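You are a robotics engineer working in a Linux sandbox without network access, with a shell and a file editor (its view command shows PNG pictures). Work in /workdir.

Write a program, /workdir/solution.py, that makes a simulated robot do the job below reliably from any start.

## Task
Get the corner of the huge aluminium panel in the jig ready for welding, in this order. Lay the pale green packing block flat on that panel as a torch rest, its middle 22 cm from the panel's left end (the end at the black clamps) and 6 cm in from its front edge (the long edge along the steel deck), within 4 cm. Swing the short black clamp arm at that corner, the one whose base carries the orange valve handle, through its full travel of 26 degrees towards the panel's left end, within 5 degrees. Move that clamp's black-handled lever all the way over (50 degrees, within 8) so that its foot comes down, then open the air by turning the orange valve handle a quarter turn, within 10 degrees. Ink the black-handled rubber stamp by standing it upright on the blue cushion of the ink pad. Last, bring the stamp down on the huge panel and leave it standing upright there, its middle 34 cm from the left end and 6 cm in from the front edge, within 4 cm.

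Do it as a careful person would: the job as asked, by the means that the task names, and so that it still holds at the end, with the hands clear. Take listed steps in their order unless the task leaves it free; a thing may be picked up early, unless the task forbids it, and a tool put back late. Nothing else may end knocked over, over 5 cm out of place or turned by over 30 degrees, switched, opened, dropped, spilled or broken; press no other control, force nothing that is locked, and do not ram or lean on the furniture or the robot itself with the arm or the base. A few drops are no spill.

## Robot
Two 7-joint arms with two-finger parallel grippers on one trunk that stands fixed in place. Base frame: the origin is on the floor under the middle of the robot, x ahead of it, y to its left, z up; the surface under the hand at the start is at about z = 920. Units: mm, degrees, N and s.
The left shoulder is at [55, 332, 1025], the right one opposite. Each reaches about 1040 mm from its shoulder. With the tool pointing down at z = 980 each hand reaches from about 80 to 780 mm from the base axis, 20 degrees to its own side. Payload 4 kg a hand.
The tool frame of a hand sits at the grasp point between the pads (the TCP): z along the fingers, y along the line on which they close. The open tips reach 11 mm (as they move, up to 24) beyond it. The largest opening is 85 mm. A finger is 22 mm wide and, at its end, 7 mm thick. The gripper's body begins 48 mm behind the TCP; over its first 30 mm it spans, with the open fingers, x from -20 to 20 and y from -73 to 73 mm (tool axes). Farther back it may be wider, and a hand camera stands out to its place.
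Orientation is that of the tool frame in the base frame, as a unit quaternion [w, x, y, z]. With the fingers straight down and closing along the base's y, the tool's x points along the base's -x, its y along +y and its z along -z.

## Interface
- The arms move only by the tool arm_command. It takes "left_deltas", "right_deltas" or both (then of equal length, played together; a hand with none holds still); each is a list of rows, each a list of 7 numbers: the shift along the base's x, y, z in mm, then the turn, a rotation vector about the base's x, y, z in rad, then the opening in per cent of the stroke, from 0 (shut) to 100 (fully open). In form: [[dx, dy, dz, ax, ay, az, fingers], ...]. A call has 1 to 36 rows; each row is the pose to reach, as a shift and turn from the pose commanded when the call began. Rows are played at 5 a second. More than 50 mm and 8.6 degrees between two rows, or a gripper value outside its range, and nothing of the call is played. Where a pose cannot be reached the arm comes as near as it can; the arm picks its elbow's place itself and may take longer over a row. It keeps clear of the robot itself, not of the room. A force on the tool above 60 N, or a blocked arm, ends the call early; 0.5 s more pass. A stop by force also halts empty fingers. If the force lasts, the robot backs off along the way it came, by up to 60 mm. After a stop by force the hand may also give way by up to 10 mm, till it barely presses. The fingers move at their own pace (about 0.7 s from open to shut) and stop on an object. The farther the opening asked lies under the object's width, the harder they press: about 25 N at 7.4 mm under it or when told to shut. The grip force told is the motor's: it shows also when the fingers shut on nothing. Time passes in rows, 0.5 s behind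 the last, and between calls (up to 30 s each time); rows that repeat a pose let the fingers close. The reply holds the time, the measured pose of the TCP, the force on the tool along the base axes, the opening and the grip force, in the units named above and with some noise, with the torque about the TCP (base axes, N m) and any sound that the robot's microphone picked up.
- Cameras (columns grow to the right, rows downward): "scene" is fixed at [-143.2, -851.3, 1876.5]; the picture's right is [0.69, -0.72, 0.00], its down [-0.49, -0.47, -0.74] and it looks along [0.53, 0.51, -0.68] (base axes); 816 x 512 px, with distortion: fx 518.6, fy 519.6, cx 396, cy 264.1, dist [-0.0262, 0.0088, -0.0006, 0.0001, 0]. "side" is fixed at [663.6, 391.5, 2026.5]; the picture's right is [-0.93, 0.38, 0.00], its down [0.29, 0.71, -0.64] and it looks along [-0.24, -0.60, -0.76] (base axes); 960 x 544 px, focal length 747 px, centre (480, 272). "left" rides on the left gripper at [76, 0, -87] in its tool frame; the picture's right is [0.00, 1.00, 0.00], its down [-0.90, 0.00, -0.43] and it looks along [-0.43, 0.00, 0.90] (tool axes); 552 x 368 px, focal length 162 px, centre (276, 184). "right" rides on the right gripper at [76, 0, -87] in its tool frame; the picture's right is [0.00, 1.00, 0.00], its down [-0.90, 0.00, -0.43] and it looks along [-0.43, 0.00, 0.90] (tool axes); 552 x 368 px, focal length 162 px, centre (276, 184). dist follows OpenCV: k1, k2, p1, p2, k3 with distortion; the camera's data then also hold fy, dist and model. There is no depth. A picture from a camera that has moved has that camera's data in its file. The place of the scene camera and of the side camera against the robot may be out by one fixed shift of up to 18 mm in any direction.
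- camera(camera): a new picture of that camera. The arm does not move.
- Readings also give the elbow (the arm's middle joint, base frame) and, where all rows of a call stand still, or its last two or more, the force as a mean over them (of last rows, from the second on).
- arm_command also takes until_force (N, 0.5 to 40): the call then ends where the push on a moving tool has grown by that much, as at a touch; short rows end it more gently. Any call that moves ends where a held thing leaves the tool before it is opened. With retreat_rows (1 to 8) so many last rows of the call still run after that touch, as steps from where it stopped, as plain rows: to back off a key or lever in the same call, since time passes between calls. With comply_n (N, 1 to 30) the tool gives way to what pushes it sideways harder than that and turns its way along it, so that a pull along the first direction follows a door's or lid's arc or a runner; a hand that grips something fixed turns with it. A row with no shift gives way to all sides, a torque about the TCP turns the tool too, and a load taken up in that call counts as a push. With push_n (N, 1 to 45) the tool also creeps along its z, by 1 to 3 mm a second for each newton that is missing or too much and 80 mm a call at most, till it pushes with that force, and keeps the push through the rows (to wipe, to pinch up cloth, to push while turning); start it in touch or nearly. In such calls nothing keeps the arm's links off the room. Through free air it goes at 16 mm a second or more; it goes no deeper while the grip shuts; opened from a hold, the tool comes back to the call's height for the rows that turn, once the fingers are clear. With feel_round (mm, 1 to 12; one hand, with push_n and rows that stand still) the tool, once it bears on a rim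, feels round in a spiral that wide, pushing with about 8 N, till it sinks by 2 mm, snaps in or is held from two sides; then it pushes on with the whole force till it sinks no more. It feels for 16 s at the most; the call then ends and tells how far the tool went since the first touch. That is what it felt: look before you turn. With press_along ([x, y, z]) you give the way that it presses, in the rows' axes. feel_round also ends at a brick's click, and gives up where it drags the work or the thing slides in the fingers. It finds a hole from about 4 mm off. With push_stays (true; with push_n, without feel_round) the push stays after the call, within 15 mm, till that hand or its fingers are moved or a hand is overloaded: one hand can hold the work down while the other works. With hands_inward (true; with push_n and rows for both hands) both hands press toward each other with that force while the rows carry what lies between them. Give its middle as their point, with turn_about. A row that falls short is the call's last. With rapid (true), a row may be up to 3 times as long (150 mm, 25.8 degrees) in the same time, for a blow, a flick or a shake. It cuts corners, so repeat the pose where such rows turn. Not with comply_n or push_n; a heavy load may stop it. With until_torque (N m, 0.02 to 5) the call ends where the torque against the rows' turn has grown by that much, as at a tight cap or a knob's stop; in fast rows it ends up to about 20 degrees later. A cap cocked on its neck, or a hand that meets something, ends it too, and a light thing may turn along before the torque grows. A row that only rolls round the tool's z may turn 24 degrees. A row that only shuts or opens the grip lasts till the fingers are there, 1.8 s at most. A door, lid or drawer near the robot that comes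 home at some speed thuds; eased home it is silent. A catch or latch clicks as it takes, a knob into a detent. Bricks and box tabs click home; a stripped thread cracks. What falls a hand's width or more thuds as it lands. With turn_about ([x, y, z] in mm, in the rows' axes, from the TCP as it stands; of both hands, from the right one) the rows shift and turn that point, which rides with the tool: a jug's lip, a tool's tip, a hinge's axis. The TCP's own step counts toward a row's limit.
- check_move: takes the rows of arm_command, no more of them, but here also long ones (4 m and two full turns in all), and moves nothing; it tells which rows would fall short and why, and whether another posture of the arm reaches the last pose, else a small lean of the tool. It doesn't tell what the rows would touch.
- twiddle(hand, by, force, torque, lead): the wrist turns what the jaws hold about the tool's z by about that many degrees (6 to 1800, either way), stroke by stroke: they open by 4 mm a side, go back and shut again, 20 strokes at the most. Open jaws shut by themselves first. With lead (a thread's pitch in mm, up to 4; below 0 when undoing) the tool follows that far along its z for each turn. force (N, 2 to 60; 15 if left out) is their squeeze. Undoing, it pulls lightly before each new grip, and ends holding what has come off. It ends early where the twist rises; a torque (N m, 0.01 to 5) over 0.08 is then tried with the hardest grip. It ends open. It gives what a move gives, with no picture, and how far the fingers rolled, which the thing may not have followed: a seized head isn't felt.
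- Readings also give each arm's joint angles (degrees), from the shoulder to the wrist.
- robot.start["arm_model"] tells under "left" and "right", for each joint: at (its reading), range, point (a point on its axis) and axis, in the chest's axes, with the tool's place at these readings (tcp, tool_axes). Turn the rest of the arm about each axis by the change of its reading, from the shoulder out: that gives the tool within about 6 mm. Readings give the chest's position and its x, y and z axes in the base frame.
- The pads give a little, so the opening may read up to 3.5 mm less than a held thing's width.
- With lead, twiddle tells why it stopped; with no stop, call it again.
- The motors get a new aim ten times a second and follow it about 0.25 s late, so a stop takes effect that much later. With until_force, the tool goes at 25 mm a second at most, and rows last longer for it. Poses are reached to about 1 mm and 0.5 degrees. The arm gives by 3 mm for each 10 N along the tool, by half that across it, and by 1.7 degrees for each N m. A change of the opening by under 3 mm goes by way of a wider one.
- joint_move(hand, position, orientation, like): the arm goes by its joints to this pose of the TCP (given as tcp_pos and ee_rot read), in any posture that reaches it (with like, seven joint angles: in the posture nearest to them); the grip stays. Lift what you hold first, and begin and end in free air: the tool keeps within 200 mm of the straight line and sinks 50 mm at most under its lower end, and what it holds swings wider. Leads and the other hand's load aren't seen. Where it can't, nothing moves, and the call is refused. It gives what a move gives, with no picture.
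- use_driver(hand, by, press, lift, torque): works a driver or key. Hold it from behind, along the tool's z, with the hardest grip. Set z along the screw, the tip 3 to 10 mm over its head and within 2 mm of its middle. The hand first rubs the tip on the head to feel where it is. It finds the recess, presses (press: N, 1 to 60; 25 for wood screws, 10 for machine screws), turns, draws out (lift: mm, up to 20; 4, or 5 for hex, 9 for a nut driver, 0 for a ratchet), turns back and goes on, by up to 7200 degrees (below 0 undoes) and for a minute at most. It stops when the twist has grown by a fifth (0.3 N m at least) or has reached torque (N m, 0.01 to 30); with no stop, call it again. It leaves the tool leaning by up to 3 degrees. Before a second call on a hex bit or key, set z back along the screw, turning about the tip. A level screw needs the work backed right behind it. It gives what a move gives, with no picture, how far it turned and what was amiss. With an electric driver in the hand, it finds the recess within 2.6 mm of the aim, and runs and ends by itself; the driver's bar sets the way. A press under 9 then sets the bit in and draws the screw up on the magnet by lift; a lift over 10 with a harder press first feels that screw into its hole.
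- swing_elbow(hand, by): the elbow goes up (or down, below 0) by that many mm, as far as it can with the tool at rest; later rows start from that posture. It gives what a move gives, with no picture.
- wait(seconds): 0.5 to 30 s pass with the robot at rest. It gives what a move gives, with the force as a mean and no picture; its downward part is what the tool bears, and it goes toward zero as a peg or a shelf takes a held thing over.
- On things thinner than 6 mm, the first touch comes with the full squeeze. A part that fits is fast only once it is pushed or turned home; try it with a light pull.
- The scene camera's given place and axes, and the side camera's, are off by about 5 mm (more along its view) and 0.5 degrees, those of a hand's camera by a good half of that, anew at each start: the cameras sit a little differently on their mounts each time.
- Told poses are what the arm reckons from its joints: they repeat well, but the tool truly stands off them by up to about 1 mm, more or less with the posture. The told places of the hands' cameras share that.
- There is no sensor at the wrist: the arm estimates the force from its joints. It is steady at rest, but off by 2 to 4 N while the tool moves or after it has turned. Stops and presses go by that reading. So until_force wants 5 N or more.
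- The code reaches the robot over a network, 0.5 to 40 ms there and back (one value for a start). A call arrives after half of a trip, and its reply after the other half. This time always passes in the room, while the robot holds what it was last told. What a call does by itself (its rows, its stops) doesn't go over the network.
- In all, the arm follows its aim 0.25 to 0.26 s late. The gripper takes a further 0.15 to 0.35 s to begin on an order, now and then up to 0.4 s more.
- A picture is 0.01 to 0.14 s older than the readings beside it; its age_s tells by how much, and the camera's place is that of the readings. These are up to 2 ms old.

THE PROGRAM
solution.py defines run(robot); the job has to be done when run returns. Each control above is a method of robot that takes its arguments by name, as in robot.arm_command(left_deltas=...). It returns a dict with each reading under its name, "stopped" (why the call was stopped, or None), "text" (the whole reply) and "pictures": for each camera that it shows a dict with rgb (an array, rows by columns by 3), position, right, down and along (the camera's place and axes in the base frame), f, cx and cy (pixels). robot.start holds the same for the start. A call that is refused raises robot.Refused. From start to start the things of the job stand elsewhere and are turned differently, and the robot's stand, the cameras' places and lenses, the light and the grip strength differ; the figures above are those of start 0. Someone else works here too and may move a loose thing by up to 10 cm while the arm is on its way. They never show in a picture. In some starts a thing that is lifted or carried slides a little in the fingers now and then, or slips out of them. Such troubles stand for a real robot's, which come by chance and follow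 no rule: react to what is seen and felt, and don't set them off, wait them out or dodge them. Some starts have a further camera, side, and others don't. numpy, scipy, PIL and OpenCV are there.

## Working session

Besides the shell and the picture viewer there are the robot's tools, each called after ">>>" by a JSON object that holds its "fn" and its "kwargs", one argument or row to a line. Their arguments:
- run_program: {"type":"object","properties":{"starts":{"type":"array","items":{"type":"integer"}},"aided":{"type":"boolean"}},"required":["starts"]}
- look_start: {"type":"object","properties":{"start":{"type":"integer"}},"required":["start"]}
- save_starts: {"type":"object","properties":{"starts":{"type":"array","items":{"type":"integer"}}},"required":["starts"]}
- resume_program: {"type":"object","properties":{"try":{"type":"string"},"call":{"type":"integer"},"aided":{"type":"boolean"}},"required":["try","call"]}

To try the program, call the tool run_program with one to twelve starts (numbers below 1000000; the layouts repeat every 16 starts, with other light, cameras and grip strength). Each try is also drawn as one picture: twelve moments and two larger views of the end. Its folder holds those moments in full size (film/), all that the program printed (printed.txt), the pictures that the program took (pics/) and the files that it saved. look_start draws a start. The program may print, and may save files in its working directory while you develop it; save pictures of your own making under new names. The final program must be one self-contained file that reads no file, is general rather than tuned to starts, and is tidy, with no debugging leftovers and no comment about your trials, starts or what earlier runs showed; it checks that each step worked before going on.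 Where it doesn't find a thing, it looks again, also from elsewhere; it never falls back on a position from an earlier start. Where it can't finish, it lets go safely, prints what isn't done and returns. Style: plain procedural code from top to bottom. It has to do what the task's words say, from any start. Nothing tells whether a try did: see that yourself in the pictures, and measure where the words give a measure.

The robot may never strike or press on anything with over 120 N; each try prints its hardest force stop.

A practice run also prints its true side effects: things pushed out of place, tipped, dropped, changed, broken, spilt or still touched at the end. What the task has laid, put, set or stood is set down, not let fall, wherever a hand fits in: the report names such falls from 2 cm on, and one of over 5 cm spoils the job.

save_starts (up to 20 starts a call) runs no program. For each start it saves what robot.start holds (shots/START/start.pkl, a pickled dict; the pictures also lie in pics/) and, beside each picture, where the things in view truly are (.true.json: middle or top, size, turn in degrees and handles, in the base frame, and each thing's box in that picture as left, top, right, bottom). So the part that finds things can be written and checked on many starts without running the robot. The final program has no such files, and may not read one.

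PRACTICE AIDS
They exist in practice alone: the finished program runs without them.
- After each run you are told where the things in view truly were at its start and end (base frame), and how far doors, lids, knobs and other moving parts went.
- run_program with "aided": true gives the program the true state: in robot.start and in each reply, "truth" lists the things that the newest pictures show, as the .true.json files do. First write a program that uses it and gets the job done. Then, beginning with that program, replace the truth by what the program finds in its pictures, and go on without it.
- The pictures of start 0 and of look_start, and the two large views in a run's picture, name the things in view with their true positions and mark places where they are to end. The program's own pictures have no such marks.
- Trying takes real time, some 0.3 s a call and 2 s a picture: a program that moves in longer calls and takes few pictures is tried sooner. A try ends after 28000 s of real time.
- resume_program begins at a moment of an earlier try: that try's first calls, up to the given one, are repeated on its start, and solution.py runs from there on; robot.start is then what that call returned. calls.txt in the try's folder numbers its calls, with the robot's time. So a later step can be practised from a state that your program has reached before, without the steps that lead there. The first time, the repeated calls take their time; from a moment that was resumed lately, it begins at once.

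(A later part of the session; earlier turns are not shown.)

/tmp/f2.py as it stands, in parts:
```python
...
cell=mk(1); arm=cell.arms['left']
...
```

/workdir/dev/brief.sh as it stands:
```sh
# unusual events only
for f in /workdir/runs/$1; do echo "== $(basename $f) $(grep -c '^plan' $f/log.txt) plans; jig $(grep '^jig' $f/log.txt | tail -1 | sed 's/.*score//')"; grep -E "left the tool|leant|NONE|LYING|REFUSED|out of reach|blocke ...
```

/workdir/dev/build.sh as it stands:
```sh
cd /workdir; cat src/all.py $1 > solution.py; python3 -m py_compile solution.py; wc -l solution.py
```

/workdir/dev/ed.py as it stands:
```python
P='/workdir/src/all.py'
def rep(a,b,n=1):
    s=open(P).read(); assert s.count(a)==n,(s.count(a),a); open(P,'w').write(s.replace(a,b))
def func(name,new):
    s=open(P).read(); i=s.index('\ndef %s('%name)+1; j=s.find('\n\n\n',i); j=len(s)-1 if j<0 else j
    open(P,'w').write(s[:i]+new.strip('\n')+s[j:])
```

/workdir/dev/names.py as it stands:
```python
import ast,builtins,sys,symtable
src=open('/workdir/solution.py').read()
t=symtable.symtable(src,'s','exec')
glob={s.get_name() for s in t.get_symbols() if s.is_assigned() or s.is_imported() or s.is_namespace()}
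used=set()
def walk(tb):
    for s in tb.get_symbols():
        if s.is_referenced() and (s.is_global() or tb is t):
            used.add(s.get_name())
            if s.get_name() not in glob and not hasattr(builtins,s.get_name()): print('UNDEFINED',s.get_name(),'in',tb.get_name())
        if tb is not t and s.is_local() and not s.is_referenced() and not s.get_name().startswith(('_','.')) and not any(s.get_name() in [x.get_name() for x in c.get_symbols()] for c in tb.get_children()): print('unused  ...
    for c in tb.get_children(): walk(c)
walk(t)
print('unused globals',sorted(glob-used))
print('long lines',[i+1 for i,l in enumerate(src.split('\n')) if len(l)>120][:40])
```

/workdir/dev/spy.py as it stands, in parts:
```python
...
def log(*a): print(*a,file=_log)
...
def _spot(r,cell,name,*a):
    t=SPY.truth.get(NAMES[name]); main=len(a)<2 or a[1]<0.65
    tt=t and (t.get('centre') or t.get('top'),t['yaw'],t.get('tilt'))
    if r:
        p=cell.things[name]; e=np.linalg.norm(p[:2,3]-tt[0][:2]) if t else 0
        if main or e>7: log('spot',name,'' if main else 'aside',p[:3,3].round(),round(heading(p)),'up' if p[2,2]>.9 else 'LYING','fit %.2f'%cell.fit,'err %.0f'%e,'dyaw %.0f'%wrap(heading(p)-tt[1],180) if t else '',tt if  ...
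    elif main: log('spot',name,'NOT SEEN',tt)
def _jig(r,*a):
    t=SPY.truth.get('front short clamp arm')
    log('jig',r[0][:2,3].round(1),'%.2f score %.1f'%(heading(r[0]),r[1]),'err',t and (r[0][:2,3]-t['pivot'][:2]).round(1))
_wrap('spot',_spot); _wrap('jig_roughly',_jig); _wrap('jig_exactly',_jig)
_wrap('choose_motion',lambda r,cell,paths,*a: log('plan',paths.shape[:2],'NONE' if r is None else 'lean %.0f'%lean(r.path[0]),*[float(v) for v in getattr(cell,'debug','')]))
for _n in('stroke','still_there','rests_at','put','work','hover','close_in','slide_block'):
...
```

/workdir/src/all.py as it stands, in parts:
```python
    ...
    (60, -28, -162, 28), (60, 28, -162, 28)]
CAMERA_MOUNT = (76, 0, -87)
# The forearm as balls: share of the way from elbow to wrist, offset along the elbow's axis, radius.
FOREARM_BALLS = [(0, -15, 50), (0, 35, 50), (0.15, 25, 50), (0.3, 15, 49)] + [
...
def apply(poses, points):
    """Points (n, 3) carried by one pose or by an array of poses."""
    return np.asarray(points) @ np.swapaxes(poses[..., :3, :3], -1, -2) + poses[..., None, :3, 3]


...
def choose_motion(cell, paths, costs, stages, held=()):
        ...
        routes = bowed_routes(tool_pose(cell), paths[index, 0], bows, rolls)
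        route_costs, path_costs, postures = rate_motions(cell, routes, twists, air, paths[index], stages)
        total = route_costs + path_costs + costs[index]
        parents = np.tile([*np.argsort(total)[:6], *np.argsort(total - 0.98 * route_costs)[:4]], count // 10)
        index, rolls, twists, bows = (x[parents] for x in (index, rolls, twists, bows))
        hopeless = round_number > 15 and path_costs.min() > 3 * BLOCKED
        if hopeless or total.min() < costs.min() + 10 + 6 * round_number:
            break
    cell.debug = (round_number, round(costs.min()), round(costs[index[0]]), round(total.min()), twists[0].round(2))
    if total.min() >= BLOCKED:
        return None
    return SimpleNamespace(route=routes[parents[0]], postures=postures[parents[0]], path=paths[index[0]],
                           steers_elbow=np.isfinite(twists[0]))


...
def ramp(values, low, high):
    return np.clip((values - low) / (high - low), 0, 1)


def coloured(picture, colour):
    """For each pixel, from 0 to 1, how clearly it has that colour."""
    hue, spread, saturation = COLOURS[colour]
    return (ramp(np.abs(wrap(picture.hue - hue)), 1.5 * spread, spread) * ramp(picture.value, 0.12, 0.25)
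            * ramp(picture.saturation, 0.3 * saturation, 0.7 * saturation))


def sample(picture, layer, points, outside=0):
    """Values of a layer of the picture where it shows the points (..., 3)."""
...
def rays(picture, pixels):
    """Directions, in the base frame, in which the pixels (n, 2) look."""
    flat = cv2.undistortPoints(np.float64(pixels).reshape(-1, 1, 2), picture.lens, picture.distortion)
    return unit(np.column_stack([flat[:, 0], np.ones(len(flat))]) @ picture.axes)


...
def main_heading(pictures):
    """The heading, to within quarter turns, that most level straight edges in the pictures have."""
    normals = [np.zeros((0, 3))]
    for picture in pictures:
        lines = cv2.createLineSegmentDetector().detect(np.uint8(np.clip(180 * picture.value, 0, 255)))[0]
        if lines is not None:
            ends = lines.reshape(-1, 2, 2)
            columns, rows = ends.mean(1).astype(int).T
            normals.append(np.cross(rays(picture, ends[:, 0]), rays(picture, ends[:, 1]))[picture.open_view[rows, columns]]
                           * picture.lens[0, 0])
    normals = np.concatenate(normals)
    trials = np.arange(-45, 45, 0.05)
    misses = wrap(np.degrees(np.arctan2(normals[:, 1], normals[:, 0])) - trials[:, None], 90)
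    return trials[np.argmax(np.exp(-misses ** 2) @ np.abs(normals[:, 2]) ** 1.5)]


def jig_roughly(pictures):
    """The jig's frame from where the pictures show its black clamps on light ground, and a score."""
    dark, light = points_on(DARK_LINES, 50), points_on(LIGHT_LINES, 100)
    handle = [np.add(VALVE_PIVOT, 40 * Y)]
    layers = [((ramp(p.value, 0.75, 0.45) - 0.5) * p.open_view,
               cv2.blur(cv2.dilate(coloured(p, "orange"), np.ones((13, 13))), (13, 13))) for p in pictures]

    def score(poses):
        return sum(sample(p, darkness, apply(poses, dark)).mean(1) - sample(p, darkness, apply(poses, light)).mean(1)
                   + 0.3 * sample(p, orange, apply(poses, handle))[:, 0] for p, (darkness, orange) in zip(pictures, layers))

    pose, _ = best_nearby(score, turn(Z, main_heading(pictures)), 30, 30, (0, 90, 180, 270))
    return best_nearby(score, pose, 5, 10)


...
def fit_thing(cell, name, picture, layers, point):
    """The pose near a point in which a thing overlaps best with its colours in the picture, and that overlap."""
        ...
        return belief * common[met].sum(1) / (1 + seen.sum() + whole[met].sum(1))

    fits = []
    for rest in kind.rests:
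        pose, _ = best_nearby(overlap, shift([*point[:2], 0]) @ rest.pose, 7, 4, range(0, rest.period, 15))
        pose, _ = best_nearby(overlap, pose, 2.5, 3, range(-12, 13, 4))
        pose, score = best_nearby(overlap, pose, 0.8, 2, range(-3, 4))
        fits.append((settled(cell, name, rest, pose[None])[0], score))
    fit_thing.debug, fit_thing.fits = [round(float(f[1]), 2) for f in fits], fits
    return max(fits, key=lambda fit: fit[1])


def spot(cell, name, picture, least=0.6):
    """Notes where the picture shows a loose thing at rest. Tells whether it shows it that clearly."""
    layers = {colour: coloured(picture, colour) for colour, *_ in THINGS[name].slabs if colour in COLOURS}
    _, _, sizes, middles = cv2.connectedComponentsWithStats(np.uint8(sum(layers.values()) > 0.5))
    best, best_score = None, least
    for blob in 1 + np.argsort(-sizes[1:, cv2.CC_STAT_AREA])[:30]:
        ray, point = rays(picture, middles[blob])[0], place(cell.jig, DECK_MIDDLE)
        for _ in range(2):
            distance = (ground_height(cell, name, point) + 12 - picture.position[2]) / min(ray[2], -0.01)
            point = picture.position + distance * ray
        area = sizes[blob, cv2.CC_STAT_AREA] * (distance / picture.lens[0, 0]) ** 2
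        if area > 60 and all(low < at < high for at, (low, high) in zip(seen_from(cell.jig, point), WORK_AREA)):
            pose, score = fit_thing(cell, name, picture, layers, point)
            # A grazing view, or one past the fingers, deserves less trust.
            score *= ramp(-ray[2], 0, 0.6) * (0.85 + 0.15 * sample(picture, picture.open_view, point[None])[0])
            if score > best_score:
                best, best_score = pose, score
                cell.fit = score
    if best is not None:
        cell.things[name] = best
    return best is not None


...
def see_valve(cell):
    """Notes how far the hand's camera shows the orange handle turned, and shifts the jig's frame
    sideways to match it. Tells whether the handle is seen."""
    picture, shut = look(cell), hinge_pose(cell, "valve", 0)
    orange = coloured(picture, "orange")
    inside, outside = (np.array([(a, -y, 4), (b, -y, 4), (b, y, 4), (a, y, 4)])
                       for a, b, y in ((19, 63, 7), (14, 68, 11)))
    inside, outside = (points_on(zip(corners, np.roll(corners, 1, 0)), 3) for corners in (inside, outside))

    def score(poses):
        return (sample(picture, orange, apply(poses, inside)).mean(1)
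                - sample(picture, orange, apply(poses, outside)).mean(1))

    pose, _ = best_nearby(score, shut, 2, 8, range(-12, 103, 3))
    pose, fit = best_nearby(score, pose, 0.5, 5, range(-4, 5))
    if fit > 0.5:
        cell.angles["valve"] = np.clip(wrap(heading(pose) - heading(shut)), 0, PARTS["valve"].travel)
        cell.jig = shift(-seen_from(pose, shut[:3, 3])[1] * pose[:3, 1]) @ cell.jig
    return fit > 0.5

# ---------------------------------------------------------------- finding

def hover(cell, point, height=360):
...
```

```bash
cd /workdir && cp src/all.py old/all_r024.py && PYTHONPATH=dev python3 - <<'E'
from ed import *
rep('''    cell.debug = (round_number, round(costs.min()), round(costs[index[0]]), round(total.min()), twists[0].round(2))
''','')
rep('''                cell.fit = score
''','')
rep('''    fit_thing.debug, fit_thing.fits = [round(float(f[1]), 2) for f in fits], fits
''','')
rep('''            columns, rows = ends.mean(1).astype(int).T
            normals.append(np.cross(rays(picture, ends[:, 0]), rays(picture, ends[:, 1]))[picture.open_view[rows, columns]]
                           * picture.lens[0, 0])
''','''            columns, rows = ends.mean(1).astype(int).T
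            planes = np.cross(rays(picture, ends[:, 0]), rays(picture, ends[:, 1])) * picture.lens[0, 0]
            normals.append(planes[picture.open_view[rows, columns]])
''')
rep('''    layers = [((ramp(p.value, 0.75, 0.45) - 0.5) * p.open_view,
               cv2.blur(cv2.dilate(coloured(p, "orange"), np.ones((13, 13))), (13, 13))) for p in pictures]

    def score(poses):
        return sum(sample(p, darkness, apply(poses, dark)).mean(1) - sample(p, darkness, apply(poses, light)).mean(1)
                   + 0.3 * sample(p, orange, apply(poses, handle))[:, 0] for p, (darkness, orange) in zip(pictures, layers))
''','''    layers = [(p, (ramp(p.value, 0.75, 0.45) - 0.5) * p.open_view,
               cv2.blur(cv2.dilate(coloured(p, "orange"), np.ones((13, 13))), (13, 13))) for p in pictures]

    def score(poses):
        return sum(sample(p, darkness, apply(poses, dark)).mean(1) - sample(p, darkness, apply(poses, light)).mean(1)
                   + 0.3 * sample(p, orange, apply(poses, handle))[:, 0] for p, darkness, orange in layers)
''')
rep('''CAMERA_MOUNT = (76, 0, -87)
''','''CAMERA_MOUNT = (76, 0, -87)       # the hand's camera in the tool frame
''')
rep('''    return fit > 0.5

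# ------''','''    return fit > 0.5


# ------''')
E
python3 - <<'E'
s=open('/workdir/dev/spy.py').read()
s=s.replace("'fit %.2f'%cell.fit","'fit %.2f'%max(_fits or [0])")
s=s.replace("    elif main: log('spot',name,'NOT SEEN',tt)\n","    elif main: log('spot',name,'NOT SEEN',tt)\n    _fits.clear()\n_fits=[]\n_wrap('fit_thing',lambda r,*a:_fits.append(r[1]))\n")
s=s.replace(",*[float(v) for v in getattr(cell,'debug','')]","")
open('/workdir/dev/spy.py','w').write(s)
E
sh dev/build.sh; python3 dev/names.py; sh dev/build.sh dev/spy.py
```

```text
1163 solution.py
unused local longest in subdivided
unused local without in obstacles
unused local gap in finger_balls
unused local shape in finger_balls
unused local axes in arm_room
unused local shoulder in arm_room
unused local elbow in arm_room
unused local wrist in arm_room
unused local spacing in points_on
unused local score in best_nearby
unused local step in best_nearby
unused local hidden in fit_thing
unused local least in see
unused local picture in see
unused local leans in hinge_paths
unused globals ['run']
long lines []
1223 solution.py
```

>>> {"fn": "run_program", "kwargs": {
  "starts": [112,113,114,116,118,123,126,127],
  "aided": true
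}}

```text
start 112: the program ran to its end; ended at 306 s after 144 calls; force stops 0; side effects: none; picture: runs/025_start112/film.png
truly, at the start (base frame, mm): packing block middle [313.0, -569.0, 928.0], turned -161.0 degrees; large aluminium panel middle [1700.0, -1700.0, 895.0], turned -90.0 degrees; front short clamp arm middle [514.0, -240.0, 1123.0], turned to -26.0 degrees (shut 0.0, open -26.0); front short clamp lever middle [628.0, -343.0, 1215.0], turned to 0.0 degrees (shut 0.0, open 50.0); orange air valve lever middle [365.0, -153.0, 1111.0], turned to 0.0 degrees (shut 0.0, open 90.0); rubber stamp middle [470.0, -544.0, 957.0], turned 176.0 degrees; ink pad top [445.0, -776.0, 934.0], turned -31.0 degrees; front long clamp arm middle [448.0, 249.0, 1099.0], turned to 0.0 degrees (shut 0.0, open -55.0); front long clamp lever middle [484.0, 588.0, 1233.0], turned to 0.0 degrees (shut 0.0, open 70.0); front short clamp foot middle [687.0, -335.0, 1007.0], slid to 0.0 (shut 0.0, open 44.0); front long clamp foot middle [448.0, 683.0, 1005.0], slid to 0.0 (shut 0.0, open 44.0)
truly, at the end (base frame, mm): packing block middle [724.0, -417.0, 951.0], turned -120.0 degrees; large aluminium panel middle [1700.0, -1700.0, 895.0], turned -90.0 degrees; front short clamp arm middle [524.0, -203.0, 1123.0], turned to -0.0 degrees (shut 0.0, open -26.0); front short clamp lever middle [699.0, -247.0, 1170.0], turned to 50.0 degrees (shut 0.0, open 50.0); orange air valve lever middle [337.0, -181.0, 1111.0], turned to 90.0 degrees (shut 0.0, open 90.0); rubber stamp middle [725.0, -538.0, 980.0], turned 149.0 degrees; ink pad top [445.0, -776.0, 934.0], turned -31.0 degrees; front long clamp arm middle [448.0, 249.0, 1099.0], turned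 to 0.0 degrees (shut 0.0, open -55.0); front long clamp lever middle [484.0, 588.0, 1233.0], turned to 0.0 degrees (shut 0.0, open 70.0); front long clamp foot middle [448.0, 683.0, 1005.0], slid to 0.0 (shut 0.0, open 44.0); front short clamp foot middle [721.0, -212.0, 964.0], slid to 42.6 (shut 0.0, open 44.0); ink pad middle [464.0, -745.0, 928.0], turned -31.0 degrees
truly, parts that move: front short clamp arm turns from 0 (shut) to -26 (open) degrees: -26 at the start, -26 to 0 on the way, -0 at the end; front short clamp lever turns from 0 (shut) to 50 (open) degrees: 0 at the start, 0 to 50 on the way, 50 at the end; orange air valve lever turns from 0 (shut) to 90 (open) degrees: 0 at the start, 0 to 90 on the way, 90 at the end; front long clamp arm turns from 0 (shut) to -55 (open) degrees: 0 at the start, 0 to 0 on the way, 0 at the end; front long clamp lever turns from 0 (shut) to 70 (open) degrees: 0 at the start, 0 to 0 on the way, 0 at the end; front short clamp foot slides from 0 (shut) to 44 (open) mm: 0 at the start, 0 to 42.6 on the way, 42.6 at the end; front long clamp foot slides from 0 (shut) to 44 (open) mm: 0 at the start, 0 to 0 on the way, 0 at the end
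Done: find the jig
Done: lay the packing block on the panel
Done: swing the short clamp arm
Done: move the clamp's lever over
Done: open the air valve
Done: ink the stamp
Done: stand the stamp on the panel
Done: confirm that block and stamp are in place

start 113: the program ran to its end; ended at 461 s after 202 calls; force stops 0; side effects: stamp tipped; picture: runs/025_start113/film.png
truly, at the start (base frame, mm): packing block middle [505.0, 1041.0, 928.0], turned -61.0 degrees; large aluminium panel middle [-850.0, 2150.0, 895.0], turned 90.0 degrees; front short clamp arm middle [336.0, 690.0, 1123.0], turned to -26.0 degrees (shut 0.0, open -26.0); front short clamp lever middle [222.0, 793.0, 1215.0], turned to 0.0 degrees (shut 0.0, open 50.0); orange air valve lever middle [485.0, 603.0, 1111.0], turned to 0.0 degrees (shut 0.0, open 90.0); rubber stamp middle [358.0, 1092.0, 957.0], turned -67.0 degrees; ink pad top [393.0, 1225.0, 934.0], turned -54.0 degrees; front long clamp foot middle [402.0, -233.0, 1005.0], slid to 0.0 (shut 0.0, open 44.0); front long clamp lever middle [366.0, -138.0, 1233.0], turned to 0.0 degrees (shut 0.0, open 70.0); front short clamp foot middle [163.0, 785.0, 1007.0], slid to 0.0 (shut 0.0, open 44.0)
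truly, at the end (base frame, mm): packing block middle [124.0, 864.0, 951.0], turned -89.0 degrees; large aluminium panel middle [-850.0, 2150.0, 895.0], turned 90.0 degrees; front short clamp arm middle [326.0, 653.0, 1123.0], turned to -0.0 degrees (shut 0.0, open -26.0); front short clamp lever middle [151.0, 697.0, 1170.0], turned to 50.0 degrees (shut 0.0, open 50.0); orange air valve lever middle [513.0, 631.0, 1111.0], turned to 90.0 degrees (shut 0.0, open 90.0); rubber stamp middle [271.0, 1204.0, 934.0], turned -73.0 degrees; ink pad top [393.0, 1225.0, 934.0], turned -54.0 degrees; front long clamp foot middle [402.0, -233.0, 1005.0], slid to 0.0 (shut 0.0, open 44.0); front long clamp lever middle [366.0, -138.0, 1233.0], turned to 0.0 degrees (shut 0.0, open 70.0); front short clamp foot middle [129.0, 662.0, 964.0], slid to 42.6 (shut 0.0, open 44.0); ink pad middle [422.0, 1246.0, 928.0], turned -54.0 degrees
truly, parts that move: front short clamp arm turns from 0 (shut) to -26 (open) degrees: -26 at the start, -26 to 0 on the way, -0 at the end; front short clamp lever turns from 0 (shut) to 50 (open) degrees: 0 at the start, 0 to 50 on the way, 50 at the end; orange air valve lever turns from 0 (shut) to 90 (open) degrees: 0 at the start, 0 to 90 on the way, 90 at the end; front long clamp foot slides from 0 (shut) to 44 (open) mm: 0 at the start, 0 to 0 on the way, 0 at the end; front long clamp lever turns from 0 (shut) to 70 (open) degrees: 0 at the start, 0 to 0 on the way, 0 at the end; front short clamp foot slides from 0 (shut) to 44 (open) mm: 0 at the start, 0 to 42.6 on the way, 42.6 at the end; front long clamp arm turns from 0 (shut) to -55 (open) degrees: 0 at the start, 0 to 0 on the way, 0 at the end
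Done: find the jig
Done: lay the packing block on the panel
Done: swing the short clamp arm
Done: move the clamp's lever over
Done: open the air valve
Done: ink the stamp
Not done: stand the stamp on the panel; confirm that block and stamp are in place

start 114: the program ran to its end; ended at 295 s after 144 calls; force stops 0; side effects: none; picture: runs/025_start114/film.png
truly, at the start (base frame, mm): packing block middle [210.0, -573.0, 928.0], turned -146.0 degrees; large aluminium panel middle [1600.0, -1700.0, 895.0], turned -90.0 degrees; front short clamp arm middle [414.0, -240.0, 1123.0], turned to -26.0 degrees (shut 0.0, open -26.0); front short clamp lever middle [528.0, -343.0, 1215.0], turned to 0.0 degrees (shut 0.0, open 50.0); orange air valve lever middle [265.0, -153.0, 1111.0], turned to 0.0 degrees (shut 0.0, open 90.0); rubber stamp middle [396.0, -596.0, 957.0], turned -29.0 degrees; ink pad top [344.0, -712.0, 934.0], turned -127.0 degrees; front long clamp arm middle [348.0, 249.0, 1099.0], turned to 0.0 degrees (shut 0.0, open -55.0); ink pad middle [373.0, -734.0, 928.0], turned -127.0 degrees; front long clamp lever middle [384.0, 588.0, 1233.0], turned to 0.0 degrees (shut 0.0, open 70.0); front long clamp foot middle [348.0, 683.0, 1005.0], slid to 0.0 (shut 0.0, open 44.0); wire brush middle [-41.0, -968.0, 940.0], turned -90.0 degrees; aluminium test panel middle [190.0, -1060.0, 931.0], turned -87.0 degrees
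truly, at the end (base frame, mm): packing block middle [624.0, -420.0, 951.0], turned 89.0 degrees; large aluminium panel middle [1600.0, -1700.0, 895.0], turned -90.0 degrees; front short clamp arm middle [424.0, -203.0, 1123.0], turned to -0.0 degrees (shut 0.0, open -26.0); front short clamp lever middle [599.0, -247.0, 1170.0], turned to 50.0 degrees (shut 0.0, open 50.0); orange air valve lever middle [237.0, -181.0, 1111.0], turned to 90.0 degrees (shut 0.0, open 90.0); rubber stamp middle [626.0, -538.0, 980.0], turned -119.0 degrees; ink pad top [344.0, -712.0, 934.0], turned -127.0 degrees; front long clamp arm middle [348.0, 249.0, 1099.0], turned to 0.0 degrees (shut 0.0, open -55.0); front long clamp lever middle [384.0, 588.0, 1233.0], turned to 0.0 degrees (shut 0.0, open 70.0); front short clamp foot middle [621.0, -212.0, 964.0], slid to 42.6 (shut 0.0, open 44.0); ink pad middle [373.0, -734.0, 928.0], turned -127.0 degrees; front long clamp foot middle [348.0, 683.0, 1005.0], slid to 0.0 (shut 0.0, open 44.0)
truly, parts that move: front short clamp arm turns from 0 (shut) to -26 (open) degrees: -26 at the start, -26 to 0 on the way, -0 at the end; front short clamp lever turns from 0 (shut) to 50 (open) degrees: 0 at the start, 0 to 50 on the way, 50 at the end; orange air valve lever turns from 0 (shut) to 90 (open) degrees: 0 at the start, 0 to 90 on the way, 90 at the end; front long clamp arm turns from 0 (shut) to -55 (open) degrees: 0 at the start, 0 to 0 on the way, 0 at the end; front long clamp lever turns from 0 (shut) to 70 (open) degrees: 0 at the start, 0 to 0 on the way, 0 at the end; front long clamp foot slides from 0 (shut) to 44 (open) mm: 0 at the start, 0 to 0 on the way, 0 at the end; front short clamp foot slides from 0 (shut)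 to 44 (open) mm: 0 at the start, 0 to 42.6 on the way, 42.6 at the end
Done: find the jig
Done: lay the packing block on the panel
Done: swing the short clamp arm
Done: move the clamp's lever over
Done: open the air valve
Done: ink the stamp
Done: stand the stamp on the panel
Done: confirm that block and stamp are in place

start 116: the program ran to its end; ended at 305 s after 147 calls; force stops 0; side effects: none; picture: runs/025_start116/film.png
truly, at the start (base frame, mm): packing block middle [240.0, -574.0, 928.0], turned 8.0 degrees; large aluminium panel middle [1600.0, -1650.0, 895.0], turned -90.0 degrees; front short clamp arm middle [414.0, -190.0, 1123.0], turned to -26.0 degrees (shut 0.0, open -26.0); front short clamp lever middle [528.0, -293.0, 1215.0], turned to 0.0 degrees (shut 0.0, open 50.0); orange air valve lever middle [265.0, -103.0, 1111.0], turned to 0.0 degrees (shut 0.0, open 90.0); rubber stamp middle [372.0, -532.0, 957.0], turned -176.0 degrees; ink pad top [339.0, -735.0, 934.0], turned -111.0 degrees; front long clamp arm middle [348.0, 299.0, 1099.0], turned to 0.0 degrees (shut 0.0, open -55.0); ink pad middle [373.0, -748.0, 928.0], turned -111.0 degrees; front long clamp lever middle [384.0, 638.0, 1233.0], turned to 0.0 degrees (shut 0.0, open 70.0); wire brush middle [-41.0, -872.0, 940.0], turned -90.0 degrees; aluminium test panel middle [190.0, -1010.0, 931.0], turned -87.0 degrees; front long clamp foot middle [348.0, 733.0, 1005.0], slid to 0.0 (shut 0.0, open 44.0)
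truly, at the end (base frame, mm): packing block middle [624.0, -372.0, 951.0], turned 89.0 degrees; large aluminium panel middle [1600.0, -1650.0, 895.0], turned -90.0 degrees; front short clamp arm middle [424.0, -153.0, 1123.0], turned to -0.0 degrees (shut 0.0, open -26.0); front short clamp lever middle [599.0, -197.0, 1170.0], turned to 50.0 degrees (shut 0.0, open 50.0); orange air valve lever middle [237.0, -131.0, 1111.0], turned to 90.0 degrees (shut 0.0, open 90.0); rubber stamp middle [622.0, -491.0, 980.0], turned -116.0 degrees; ink pad top [339.0, -735.0, 934.0], turned -111.0 degrees; front long clamp arm middle [348.0, 299.0, 1099.0], turned to 0.0 degrees (shut 0.0, open -55.0); front long clamp lever middle [384.0, 638.0, 1233.0], turned to 0.0 degrees (shut 0.0, open 70.0); front short clamp foot middle [621.0, -162.0, 964.0], slid to 42.6 (shut 0.0, open 44.0); ink pad middle [373.0, -748.0, 928.0], turned -111.0 degrees; front long clamp foot middle [348.0, 733.0, 1005.0], slid to 0.0 (shut 0.0, open 44.0)
truly, parts that move: front short clamp arm turns from 0 (shut) to -26 (open) degrees: -26 at the start, -26 to 0 on the way, -0 at the end; front short clamp lever turns from 0 (shut) to 50 (open) degrees: 0 at the start, 0 to 50 on the way, 50 at the end; orange air valve lever turns from 0 (shut) to 90 (open) degrees: 0 at the start, 0 to 90 on the way, 90 at the end; front long clamp arm turns from 0 (shut) to -55 (open) degrees: 0 at the start, 0 to 0 on the way, 0 at the end; front long clamp lever turns from 0 (shut) to 70 (open) degrees: 0 at the start, 0 to 0 on the way, 0 at the end; front long clamp foot slides from 0 (shut) to 44 (open) mm: 0 at the start, 0 to 0 on the way, 0 at the end; front short clamp foot slides from 0 (shut)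 to 44 (open) mm: 0 at the start, 0 to 42.6 on the way, 42.6 at the end
Done: find the jig
Done: lay the packing block on the panel
Done: swing the short clamp arm
Done: move the clamp's lever over
Done: open the air valve
Done: ink the stamp
Done: stand the stamp on the panel
Done: confirm that block and stamp are in place

start 118: the program ran to its end; ended at 318 s after 158 calls; force stops 0; side effects: none; picture: runs/025_start118/film.png
truly, at the start (base frame, mm): packing block middle [241.0, -545.0, 928.0], turned 113.0 degrees; large aluminium panel middle [1600.0, -1700.0, 895.0], turned -90.0 degrees; front short clamp arm middle [414.0, -240.0, 1123.0], turned to -26.0 degrees (shut 0.0, open -26.0); front short clamp lever middle [528.0, -343.0, 1215.0], turned to 0.0 degrees (shut 0.0, open 50.0); orange air valve lever middle [265.0, -153.0, 1111.0], turned to 0.0 degrees (shut 0.0, open 90.0); rubber stamp middle [352.0, -571.0, 957.0], turned 60.0 degrees; ink pad top [354.0, -771.0, 934.0], turned 80.0 degrees; front long clamp arm middle [348.0, 249.0, 1099.0], turned to 0.0 degrees (shut 0.0, open -55.0); ink pad middle [318.0, -765.0, 928.0], turned 80.0 degrees; aluminium test panel middle [190.0, -1060.0, 931.0], turned -87.0 degrees
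truly, at the end (base frame, mm): packing block middle [625.0, -418.0, 951.0], turned 89.0 degrees; large aluminium panel middle [1600.0, -1700.0, 895.0], turned -90.0 degrees; front short clamp arm middle [424.0, -203.0, 1123.0], turned to -0.0 degrees (shut 0.0, open -26.0); front short clamp lever middle [599.0, -247.0, 1170.0], turned to 50.0 degrees (shut 0.0, open 50.0); orange air valve lever middle [237.0, -181.0, 1111.0], turned to 90.0 degrees (shut 0.0, open 90.0); rubber stamp middle [624.0, -538.0, 980.0], turned 96.0 degrees; ink pad top [354.0, -771.0, 934.0], turned 80.0 degrees; front long clamp arm middle [348.0, 249.0, 1099.0], turned to 0.0 degrees (shut 0.0, open -55.0); front short clamp foot middle [621.0, -212.0, 964.0], slid to 42.6 (shut 0.0, open 44.0); ink pad middle [318.0, -765.0, 928.0], turned 80.0 degrees
truly, parts that move: front short clamp arm turns from 0 (shut) to -26 (open) degrees: -26 at the start, -26 to 0 on the way, -0 at the end; front short clamp lever turns from 0 (shut) to 50 (open) degrees: 0 at the start, 0 to 50 on the way, 50 at the end; orange air valve lever turns from 0 (shut) to 90 (open) degrees: 0 at the start, 0 to 90 on the way, 90 at the end; front long clamp arm turns from 0 (shut) to -55 (open) degrees: 0 at the start, 0 to 0 on the way, 0 at the end; front short clamp foot slides from 0 (shut) to 44 (open) mm: 0 at the start, 0 to 42.6 on the way, 42.6 at the end; front long clamp foot slides from 0 (shut) to 44 (open) mm: 0 at the start, 0 to 0 on the way, 0 at the end
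Done: find the jig
Done: lay the packing block on the panel
Done: swing the short clamp arm
Done: move the clamp's lever over
Done: open the air valve
Done: ink the stamp
Done: stand the stamp on the panel
Done: confirm that block and stamp are in place

start 123: the program ran to its end; ended at 306 s after 144 calls; force stops 0; side effects: none; picture: runs/025_start123/film.png
truly, at the start (base frame, mm): packing block middle [361.0, -648.0, 928.0], turned -167.0 degrees; large aluminium panel middle [1700.0, -1700.0, 895.0], turned -90.0 degrees; front short clamp arm middle [514.0, -240.0, 1123.0], turned to -26.0 degrees (shut 0.0, open -26.0); front short clamp lever middle [628.0, -343.0, 1215.0], turned to 0.0 degrees (shut 0.0, open 50.0); orange air valve lever middle [365.0, -153.0, 1111.0], turned to 0.0 degrees (shut 0.0, open 90.0); rubber stamp middle [464.0, -599.0, 957.0], turned 10.0 degrees; ink pad top [304.0, -804.0, 934.0], turned -59.0 degrees; front long clamp arm middle [448.0, 249.0, 1099.0], turned to 0.0 degrees (shut 0.0, open -55.0); ink pad middle [335.0, -785.0, 928.0], turned -59.0 degrees; front long clamp lever middle [484.0, 588.0, 1233.0], turned to 0.0 degrees (shut 0.0, open 70.0); front long clamp foot middle [448.0, 683.0, 1005.0], slid to 0.0 (shut 0.0, open 44.0); wire brush middle [59.0, -989.0, 940.0], turned -90.0 degrees
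truly, at the end (base frame, mm): packing block middle [727.0, -424.0, 951.0], turned -122.0 degrees; large aluminium panel middle [1700.0, -1700.0, 895.0], turned -90.0 degrees; front short clamp arm middle [524.0, -204.0, 1123.0], turned to -0.3 degrees (shut 0.0, open -26.0); front short clamp lever middle [698.0, -249.0, 1170.0], turned to 50.0 degrees (shut 0.0, open 50.0); orange air valve lever middle [337.0, -181.0, 1111.0], turned to 90.0 degrees (shut 0.0, open 90.0); rubber stamp middle [721.0, -545.0, 980.0], turned -60.0 degrees; ink pad top [304.0, -804.0, 934.0], turned -59.0 degrees; front long clamp arm middle [448.0, 249.0, 1099.0], turned to 0.0 degrees (shut 0.0, open -55.0); front long clamp lever middle [484.0, 588.0, 1233.0], turned to 0.0 degrees (shut 0.0, open 70.0); front long clamp foot middle [448.0, 683.0, 1005.0], slid to 0.0 (shut 0.0, open 44.0); front short clamp foot middle [721.0, -214.0, 964.0], slid to 42.6 (shut 0.0, open 44.0)
truly, parts that move: front short clamp arm turns from 0 (shut) to -26 (open) degrees: -26 at the start, -26 to 0 on the way, -0.3 at the end; front short clamp lever turns from 0 (shut) to 50 (open) degrees: 0 at the start, 0 to 50 on the way, 50 at the end; orange air valve lever turns from 0 (shut) to 90 (open) degrees: 0 at the start, 0 to 90 on the way, 90 at the end; front long clamp arm turns from 0 (shut) to -55 (open) degrees: 0 at the start, 0 to 0 on the way, 0 at the end; front long clamp lever turns from 0 (shut) to 70 (open) degrees: 0 at the start, 0 to 0 on the way, 0 at the end; front long clamp foot slides from 0 (shut) to 44 (open) mm: 0 at the start, 0 to 0 on the way, 0 at the end; front short clamp foot slides from 0 (shut) to 44 (open) mm: 0 at the start, 0 to 42.6 on the way, 42.6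 at the end
Done: find the jig
Done: lay the packing block on the panel
Done: swing the short clamp arm
Done: move the clamp's lever over
Done: open the air valve
Done: ink the stamp
Done: stand the stamp on the panel
Done: confirm that block and stamp are in place

start 126: the program ran to its end; ended at 356 s after 169 calls; force stops 0; side effects: none; picture: runs/025_start126/film.png
truly, at the start (base frame, mm): packing block middle [290.0, -738.0, 928.0], turned 144.0 degrees; large aluminium panel middle [1700.0, -1700.0, 895.0], turned -90.0 degrees; front short clamp arm middle [514.0, -240.0, 1123.0], turned to -26.0 degrees (shut 0.0, open -26.0); front short clamp lever middle [628.0, -343.0, 1215.0], turned to 0.0 degrees (shut 0.0, open 50.0); orange air valve lever middle [365.0, -153.0, 1111.0], turned to 0.0 degrees (shut 0.0, open 90.0); rubber stamp middle [486.0, -587.0, 957.0], turned -27.0 degrees; ink pad top [457.0, -717.0, 934.0], turned -133.0 degrees; front long clamp arm middle [448.0, 249.0, 1099.0], turned to 0.0 degrees (shut 0.0, open -55.0); ink pad middle [483.0, -742.0, 928.0], turned -133.0 degrees; front long clamp foot middle [448.0, 683.0, 1005.0], slid to 0.0 (shut 0.0, open 44.0); wire brush middle [59.0, -1006.0, 940.0], turned -90.0 degrees
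truly, at the end (base frame, mm): packing block middle [725.0, -421.0, 951.0], turned -121.0 degrees; large aluminium panel middle [1700.0, -1700.0, 895.0], turned -90.0 degrees; front short clamp arm middle [524.0, -203.0, 1123.0], turned to -0.1 degrees (shut 0.0, open -26.0); front short clamp lever middle [699.0, -248.0, 1170.0], turned to 50.0 degrees (shut 0.0, open 50.0); orange air valve lever middle [337.0, -181.0, 1111.0], turned to 90.0 degrees (shut 0.0, open 90.0); rubber stamp middle [721.0, -542.0, 980.0], turned 32.0 degrees; ink pad top [457.0, -717.0, 934.0], turned -133.0 degrees; front long clamp arm middle [448.0, 249.0, 1099.0], turned to 0.0 degrees (shut 0.0, open -55.0); front long clamp foot middle [448.0, 683.0, 1005.0], slid to 0.0 (shut 0.0, open 44.0); ink pad middle [483.0, -742.0, 928.0], turned -133.0 degrees; front short clamp foot middle [721.0, -213.0, 964.0], slid to 42.6 (shut 0.0, open 44.0)
truly, parts that move: front short clamp arm turns from 0 (shut) to -26 (open) degrees: -26 at the start, -26 to 0 on the way, -0.1 at the end; front short clamp lever turns from 0 (shut) to 50 (open) degrees: 0 at the start, 0 to 50 on the way, 50 at the end; orange air valve lever turns from 0 (shut) to 90 (open) degrees: 0 at the start, 0 to 90 on the way, 90 at the end; front long clamp arm turns from 0 (shut) to -55 (open) degrees: 0 at the start, 0 to 0 on the way, 0 at the end; front long clamp foot slides from 0 (shut) to 44 (open) mm: 0 at the start, 0 to 0 on the way, 0 at the end; front short clamp foot slides from 0 (shut) to 44 (open) mm: 0 at the start, 0 to 42.6 on the way, 42.6 at the end
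Done: find the jig
Done: lay the packing block on the panel
Done: swing the short clamp arm
Done: move the clamp's lever over
Done: open the air valve
Done: ink the stamp
Done: stand the stamp on the panel
Done: confirm that block and stamp are in place

start 127: the program ran to its end; ended at 347 s after 175 calls; force stops 0; side effects: none; picture: runs/025_start127/film.png
truly, at the start (base frame, mm): packing block middle [225.0, -549.0, 928.0], turned -129.0 degrees; large aluminium panel middle [1600.0, -1700.0, 895.0], turned -90.0 degrees; front short clamp arm middle [414.0, -240.0, 1123.0], turned to -26.0 degrees (shut 0.0, open -26.0); front short clamp lever middle [528.0, -343.0, 1215.0], turned to 0.0 degrees (shut 0.0, open 50.0); orange air valve lever middle [265.0, -153.0, 1111.0], turned to 0.0 degrees (shut 0.0, open 90.0); rubber stamp middle [377.0, -551.0, 957.0], turned 125.0 degrees; ink pad top [208.0, -716.0, 934.0], turned 116.0 degrees; front long clamp arm middle [348.0, 249.0, 1099.0], turned to 0.0 degrees (shut 0.0, open -55.0); ink pad middle [175.0, -732.0, 928.0], turned 116.0 degrees; front long clamp lever middle [384.0, 588.0, 1233.0], turned to 0.0 degrees (shut 0.0, open 70.0); front long clamp foot middle [348.0, 683.0, 1005.0], slid to 0.0 (shut 0.0, open 44.0); wire brush middle [-41.0, -971.0, 940.0], turned -90.0 degrees; aluminium test panel middle [190.0, -1060.0, 931.0], turned -87.0 degrees
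truly, at the end (base frame, mm): packing block middle [627.0, -421.0, 951.0], turned -89.0 degrees; large aluminium panel middle [1600.0, -1700.0, 895.0], turned -90.0 degrees; front short clamp arm middle [424.0, -203.0, 1123.0], turned to -0.0 degrees (shut 0.0, open -26.0); front short clamp lever middle [599.0, -247.0, 1170.0], turned to 50.0 degrees (shut 0.0, open 50.0); orange air valve lever middle [237.0, -181.0, 1111.0], turned to 90.0 degrees (shut 0.0, open 90.0); rubber stamp middle [627.0, -539.0, 980.0], turned 114.0 degrees; ink pad top [208.0, -716.0, 934.0], turned 116.0 degrees; front long clamp arm middle [348.0, 249.0, 1099.0], turned to 0.0 degrees (shut 0.0, open -55.0); front long clamp lever middle [384.0, 588.0, 1233.0], turned to 0.0 degrees (shut 0.0, open 70.0); front short clamp foot middle [621.0, -212.0, 964.0], slid to 42.6 (shut 0.0, open 44.0); front long clamp foot middle [348.0, 683.0, 1005.0], slid to 0.0 (shut 0.0, open 44.0)
truly, parts that move: front short clamp arm turns from 0 (shut) to -26 (open) degrees: -26 at the start, -26 to 0 on the way, -0 at the end; front short clamp lever turns from 0 (shut) to 50 (open) degrees: 0 at the start, 0 to 50 on the way, 50 at the end; orange air valve lever turns from 0 (shut) to 90 (open) degrees: 0 at the start, 0 to 90 on the way, 90 at the end; front long clamp arm turns from 0 (shut) to -55 (open) degrees: 0 at the start, 0 to 0 on the way, 0 at the end; front long clamp lever turns from 0 (shut) to 70 (open) degrees: 0 at the start, 0 to 0 on the way, 0 at the end; front long clamp foot slides from 0 (shut) to 44 (open) mm: 0 at the start, 0 to 0 on the way, 0 at the end; front short clamp foot slides from 0 (shut) to 44 (open) mm: 0 at the start, 0 to 42.6 on the way, 42.6 at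 the end
Done: find the jig
Done: lay the packing block on the panel
Done: swing the short clamp arm
Done: move the clamp's lever over
Done: open the air valve
Done: ink the stamp
Done: stand the stamp on the panel
Done: confirm that block and stamp are in place
```

```bash
cd /workdir && sh dev/brief.sh '025_*' | cut -c1-170 | uniq | head -60; grep -n "put stamp pad -> True" runs/025_start113/log.txt; sed -n '/put stamp pad -> True/,$p' runs/025_start113/log.txt | head -50 | cut -c1-210
```

```text
== 025_start112 10 plans; jig  44.4 err [-1.5  1.5]
== 025_start113 37 plans; jig  40.7 err [ 3.5 -1. ]
plan (1872, 15) NONE
   # 51 arm_c  4 22 t 150.3 p [165.3, 844.5, 1157.9] F [-1.9, 2.0, 1.0] gap 0.0  stopped in row 2 (left hand): the force on the tool changed by as much as was asked; the 
   # 52 arm_c  11 22 t 151.8 p [165.5, 844.7, 1158.0] F [-0.9, 3.2, 0.0] gap 0.0  stopped in row 5 (left hand): the force on the tool changed by as much as was asked; the
still_there arm -> False
   # 57 arm_c  4 22 t 164.7 p [165.0, 841.5, 1158.9] F [-1.6, 1.0, 0.6] gap 0.0  stopped in row 2 (left hand): the force on the tool changed by as much as was asked; the 
   # 58 arm_c  11 22 t 166.2 p [164.5, 841.0, 1158.9] F [0.0, 1.3, 1.7] gap 0.0  stopped in row 5 (left hand): the force on the tool changed by as much as was asked; the 
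plan (2016, 15) NONE
plan (12096, 15) NONE
spot stamp  [ 307. 1213.  933.] -75 LYING fit 0.82 err 37 dyaw -2 ([271.0, 1204.0, 934.0], -73.0, 89)
plan (864, 15) NONE
spot stamp  [ 306. 1212.  933.] -72 LYING fit 0.73 err 35 dyaw 1 ([271.0, 1204.0, 934.0], -73.0, 89)
plan (864, 15) NONE
spot stamp  [ 306. 1212.  933.] -72 LYING fit 0.72 err 36 dyaw 1 ([271.0, 1204.0, 934.0], -73.0, 89)
plan (864, 15) NONE
spot stamp  [ 305. 1213.  933.] -71 LYING fit 0.72 err 35 dyaw 2 ([271.0, 1204.0, 934.0], -73.0, 89)
plan (864, 15) NONE
spot stamp  [ 305. 1212.  933.] -72 LYING fit 0.73 err 35 dyaw 1 ([271.0, 1204.0, 934.0], -73.0, 89)
plan (864, 15) NONE
spot stamp  [ 305. 1213.  933.] -71 LYING fit 0.73 err 35 dyaw 2 ([271.0, 1204.0, 934.0], -73.0, 89)
plan (864, 15) NONE
spot stamp  [ 305. 1212.  933.] -72 LYING fit 0.73 err 35 dyaw 1 ([271.0, 1204.0, 934.0], -73.0, 89)
plan (864, 15) NONE
spot stamp  [ 305. 1212.  933.] -72 LYING fit 0.74 err 35 dyaw 1 ([271.0, 1204.0, 934.0], -73.0, 89)
plan (864, 15) NONE
spot stamp  [ 305. 1213.  933.] -72 LYING fit 0.73 err 35 dyaw 1 ([271.0, 1204.0, 934.0], -73.0, 89)
plan (864, 15) NONE
put stamp -> False
== 025_start114 9 plans; jig  46.2 err [-0.5 -2.5]
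== 025_start116 11 plans; jig  55.7 err [ 0.5 -1.5]
close_in block -> False
== 025_start118 11 plans; jig  49.0 err [ 0.  -0.5]
   # 135 arm_c  18 9 t 279.3 p [625.8, -538.3, 1027.7] F [-0.9, 0.2, 0.3] gap 27.2  stopped in row 7 (right hand): the force on the tool changed by as much as was asked; 
== 025_start123 9 plans; jig  47.5 err [ 5. -2.]
== 025_start126 10 plans; jig  42.8 err [1.5 0. ]
== 025_start127 13 plans; jig  57.0 err [ 2. -2.]
   # 16 arm_c  36 t 34.3 p [333.7, -515.5, 1048.0] F [0.3, -2.9, -0.3] gap 0.0  heard: thud stopped in row 20 (right hand): the held thing left the tool; the commanded po
   # 34 arm_c  10 9 t 69.3 p [626.5, -423.0, 974.4] F [-0.1, -0.5, 1.3] gap 34.0  stopped in row 7 (right hand): the force on the tool changed by as much as was asked; th
   # 116 arm_c  23 t 253.3 p [213.8, -532.0, 1027.5] F [-0.1, 0.0, -0.9] gap 0.0  stopped in row 17 (right hand): the held thing left the tool; the commanded pose is now 
   # 141 arm_c  16 9 t 292.4 p [207.1, -718.1, 1015.9] F [0.7, 0.0, 0.1] gap 27.2  stopped in row 6 (right hand): the force on the tool changed by as much as was asked; t
236:put stamp pad -> True
put stamp pad -> True
   # 161 camera left
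spot stamp  [ 382. 1221.  934.] 129 up fit 0.77 err 3 dyaw 2 
rests_at stamp -> False
plan (12096, 15) NONE
plan (17280, 15) lean 74
   # 162 arm_c  10 t 399.7 p [258.4, 1042.2, 1102.4] F [1.2, 0.5, 0.0] gap 44.0 q [-122, 57, -78, 75, 40, 29, 13] cpu 7.2
   # 163 arm_c  7 t 401.6 p [282.5, 1007.0, 1189.5] F [-3.0, -0.6, -0.1] gap 44.0 q [-125, 41, -72, 85, 34, 13, -5] 
   # 164 arm_c  13 t 404.7 p [346.3, 1186.7, 1027.7] F [1.8, -1.1, 2.4] gap 44.0 q [-104, 80, -84, 52, 54, 19, 25] 
   # 165 arm_c  5 t 406.7 p [346.2, 1186.7, 1027.7] F [2.1, -0.6, 2.4] gap 59.9 q [-104, 80, -84, 52, 54, 19, 25] 
   # 166 camera left
spot stamp  [ 386. 1222.  934.] 122 up fit 0.86 err 2 dyaw -5 
   # 167 arm_c  3 10 t 409.3 p [364.0, 1199.8, 1011.6] F [-1.3, -1.0, -0.4] gap 59.9 q [-101, 82, -84, 47, 54, 18, 27] cpu 1.0
   # 168 camera left
spot stamp  [ 385. 1222.  934.] 125 up fit 0.84 err 1 dyaw -2 
   # 169 arm_c  2 10 t 411.6 p [372.3, 1209.1, 1000.3] F [-1.0, 0.5, -2.9] gap 59.9 q [-99, 84, -86, 44, 54, 19, 31] cpu 1.1
   # 170 camera left
spot stamp  [ 384. 1222.  934.] 125 up fit 0.84 err 0 dyaw -2 
   # 171 arm_c  2 10 t 413.9 p [381.6, 1218.0, 990.3] F [-1.6, 0.9, -0.2] gap 59.9 q [-96, 86, -88, 39, 53, 21, 34] cpu 1.1
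   # 172 camera left
spot stamp  [ 385. 1222.  934.] 125 up fit 0.82 err 1 dyaw -2 
close_in stamp -> True
   # 173 arm_c  5 t 417.2 p [381.5, 1217.9, 990.8] F [-1.6, 1.0, -0.2] gap 27.3 q [-96, 86, -88, 39, 53, 21, 34] cpu 1.1
   # 174 arm_c  2 t 418.2 p [382.1, 1218.1, 1004.2] F [-1.4, 1.4, -0.4] gap 27.3 q [-96, 85, -88, 39, 52, 22, 34] 
   # 175 arm_c  2 t 419.1 p [381.0, 1218.6, 1017.2] F [-0.7, -0.2, 1.2] gap 27.3 q [-96, 83, -88, 38, 52, 23, 33] 
   # 176 arm_c  3 t 420.2 p [362.9, 1218.8, 1017.5] F [0.4, -1.7, 1.0] gap 27.3 q [-98, 83, -88, 40, 52, 23, 33] 
   # 177 arm_c  3 t 421.4 p [343.4, 1221.6, 1018.1] F [0.5, -0.2, 1.9] gap 27.3 q [-100, 83, -87, 41, 51, 23, 33] 
   # 178 arm_c  3 t 422.5 p [324.7, 1222.7, 1018.1] F [-0.8, 0.5, 2.2] gap 18.9 q [-102, 83, -86, 43, 51, 21, 32] 
   # 179 arm_c  5 t 424.6 p [324.8, 1222.8, 1017.8] F [-0.9, 0.3, 2.4] gap 44.0 q [-102, 83, -86, 43, 51, 21, 32] 
   # 180 arm_c  6 t 426.4 p [294.9, 1190.6, 1054.4] F [-0.8, 1.2, 1.2] gap 44.0 q [-109, 78, -84, 54, 54, 20, 24] 
   # 181 camera left
spot stamp NOT SEEN ([271.0, 1204.0, 934.0], -73.0, 89)
   # 182 camera scene
spot stamp NOT SEEN ([271.0, 1204.0, 934.0], -73.0, 89)
   # 183 camera side
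spot stamp NOT SEEN ([271.0, 1204.0, 934.0], -73.0, 89)
plan (168, 1) lean 45
   # 184 arm_c  10 t 431.8 p [171.4, 1092.1, 1078.2] F [-0.1, 1.1, 1.2] gap 44.0 q [-109, 67, -87, 30, 44, 75, 45] 
hover -> True
   # 185 camera left
spot stamp  [ 307. 1213.  933.] -75 LYING fit 0.82 err 37 dyaw -2 ([271.0, 1204.0, 934.0], -73.0, 89)
rests_at stamp -> False
plan (864, 15) NONE
plan (168, 1) lean 30
   # 186 arm_c  9 t 436.2 p [254.2, 962.1, 1123.4] F [1.2, 0.3, 1.5] gap 44.0 q [-107, 53, -84, 49, 46, 81, 21] cpu 2.1
hover -> True
   # 187 camera left
spot stamp  [ 306. 1212.  933.] -72 LYING fit 0.73 err 35 dyaw 1 ([271.0, 1204.0, 934.0], -73.0, 89)
rests_at stamp -> False
plan (864, 15) NONE
```

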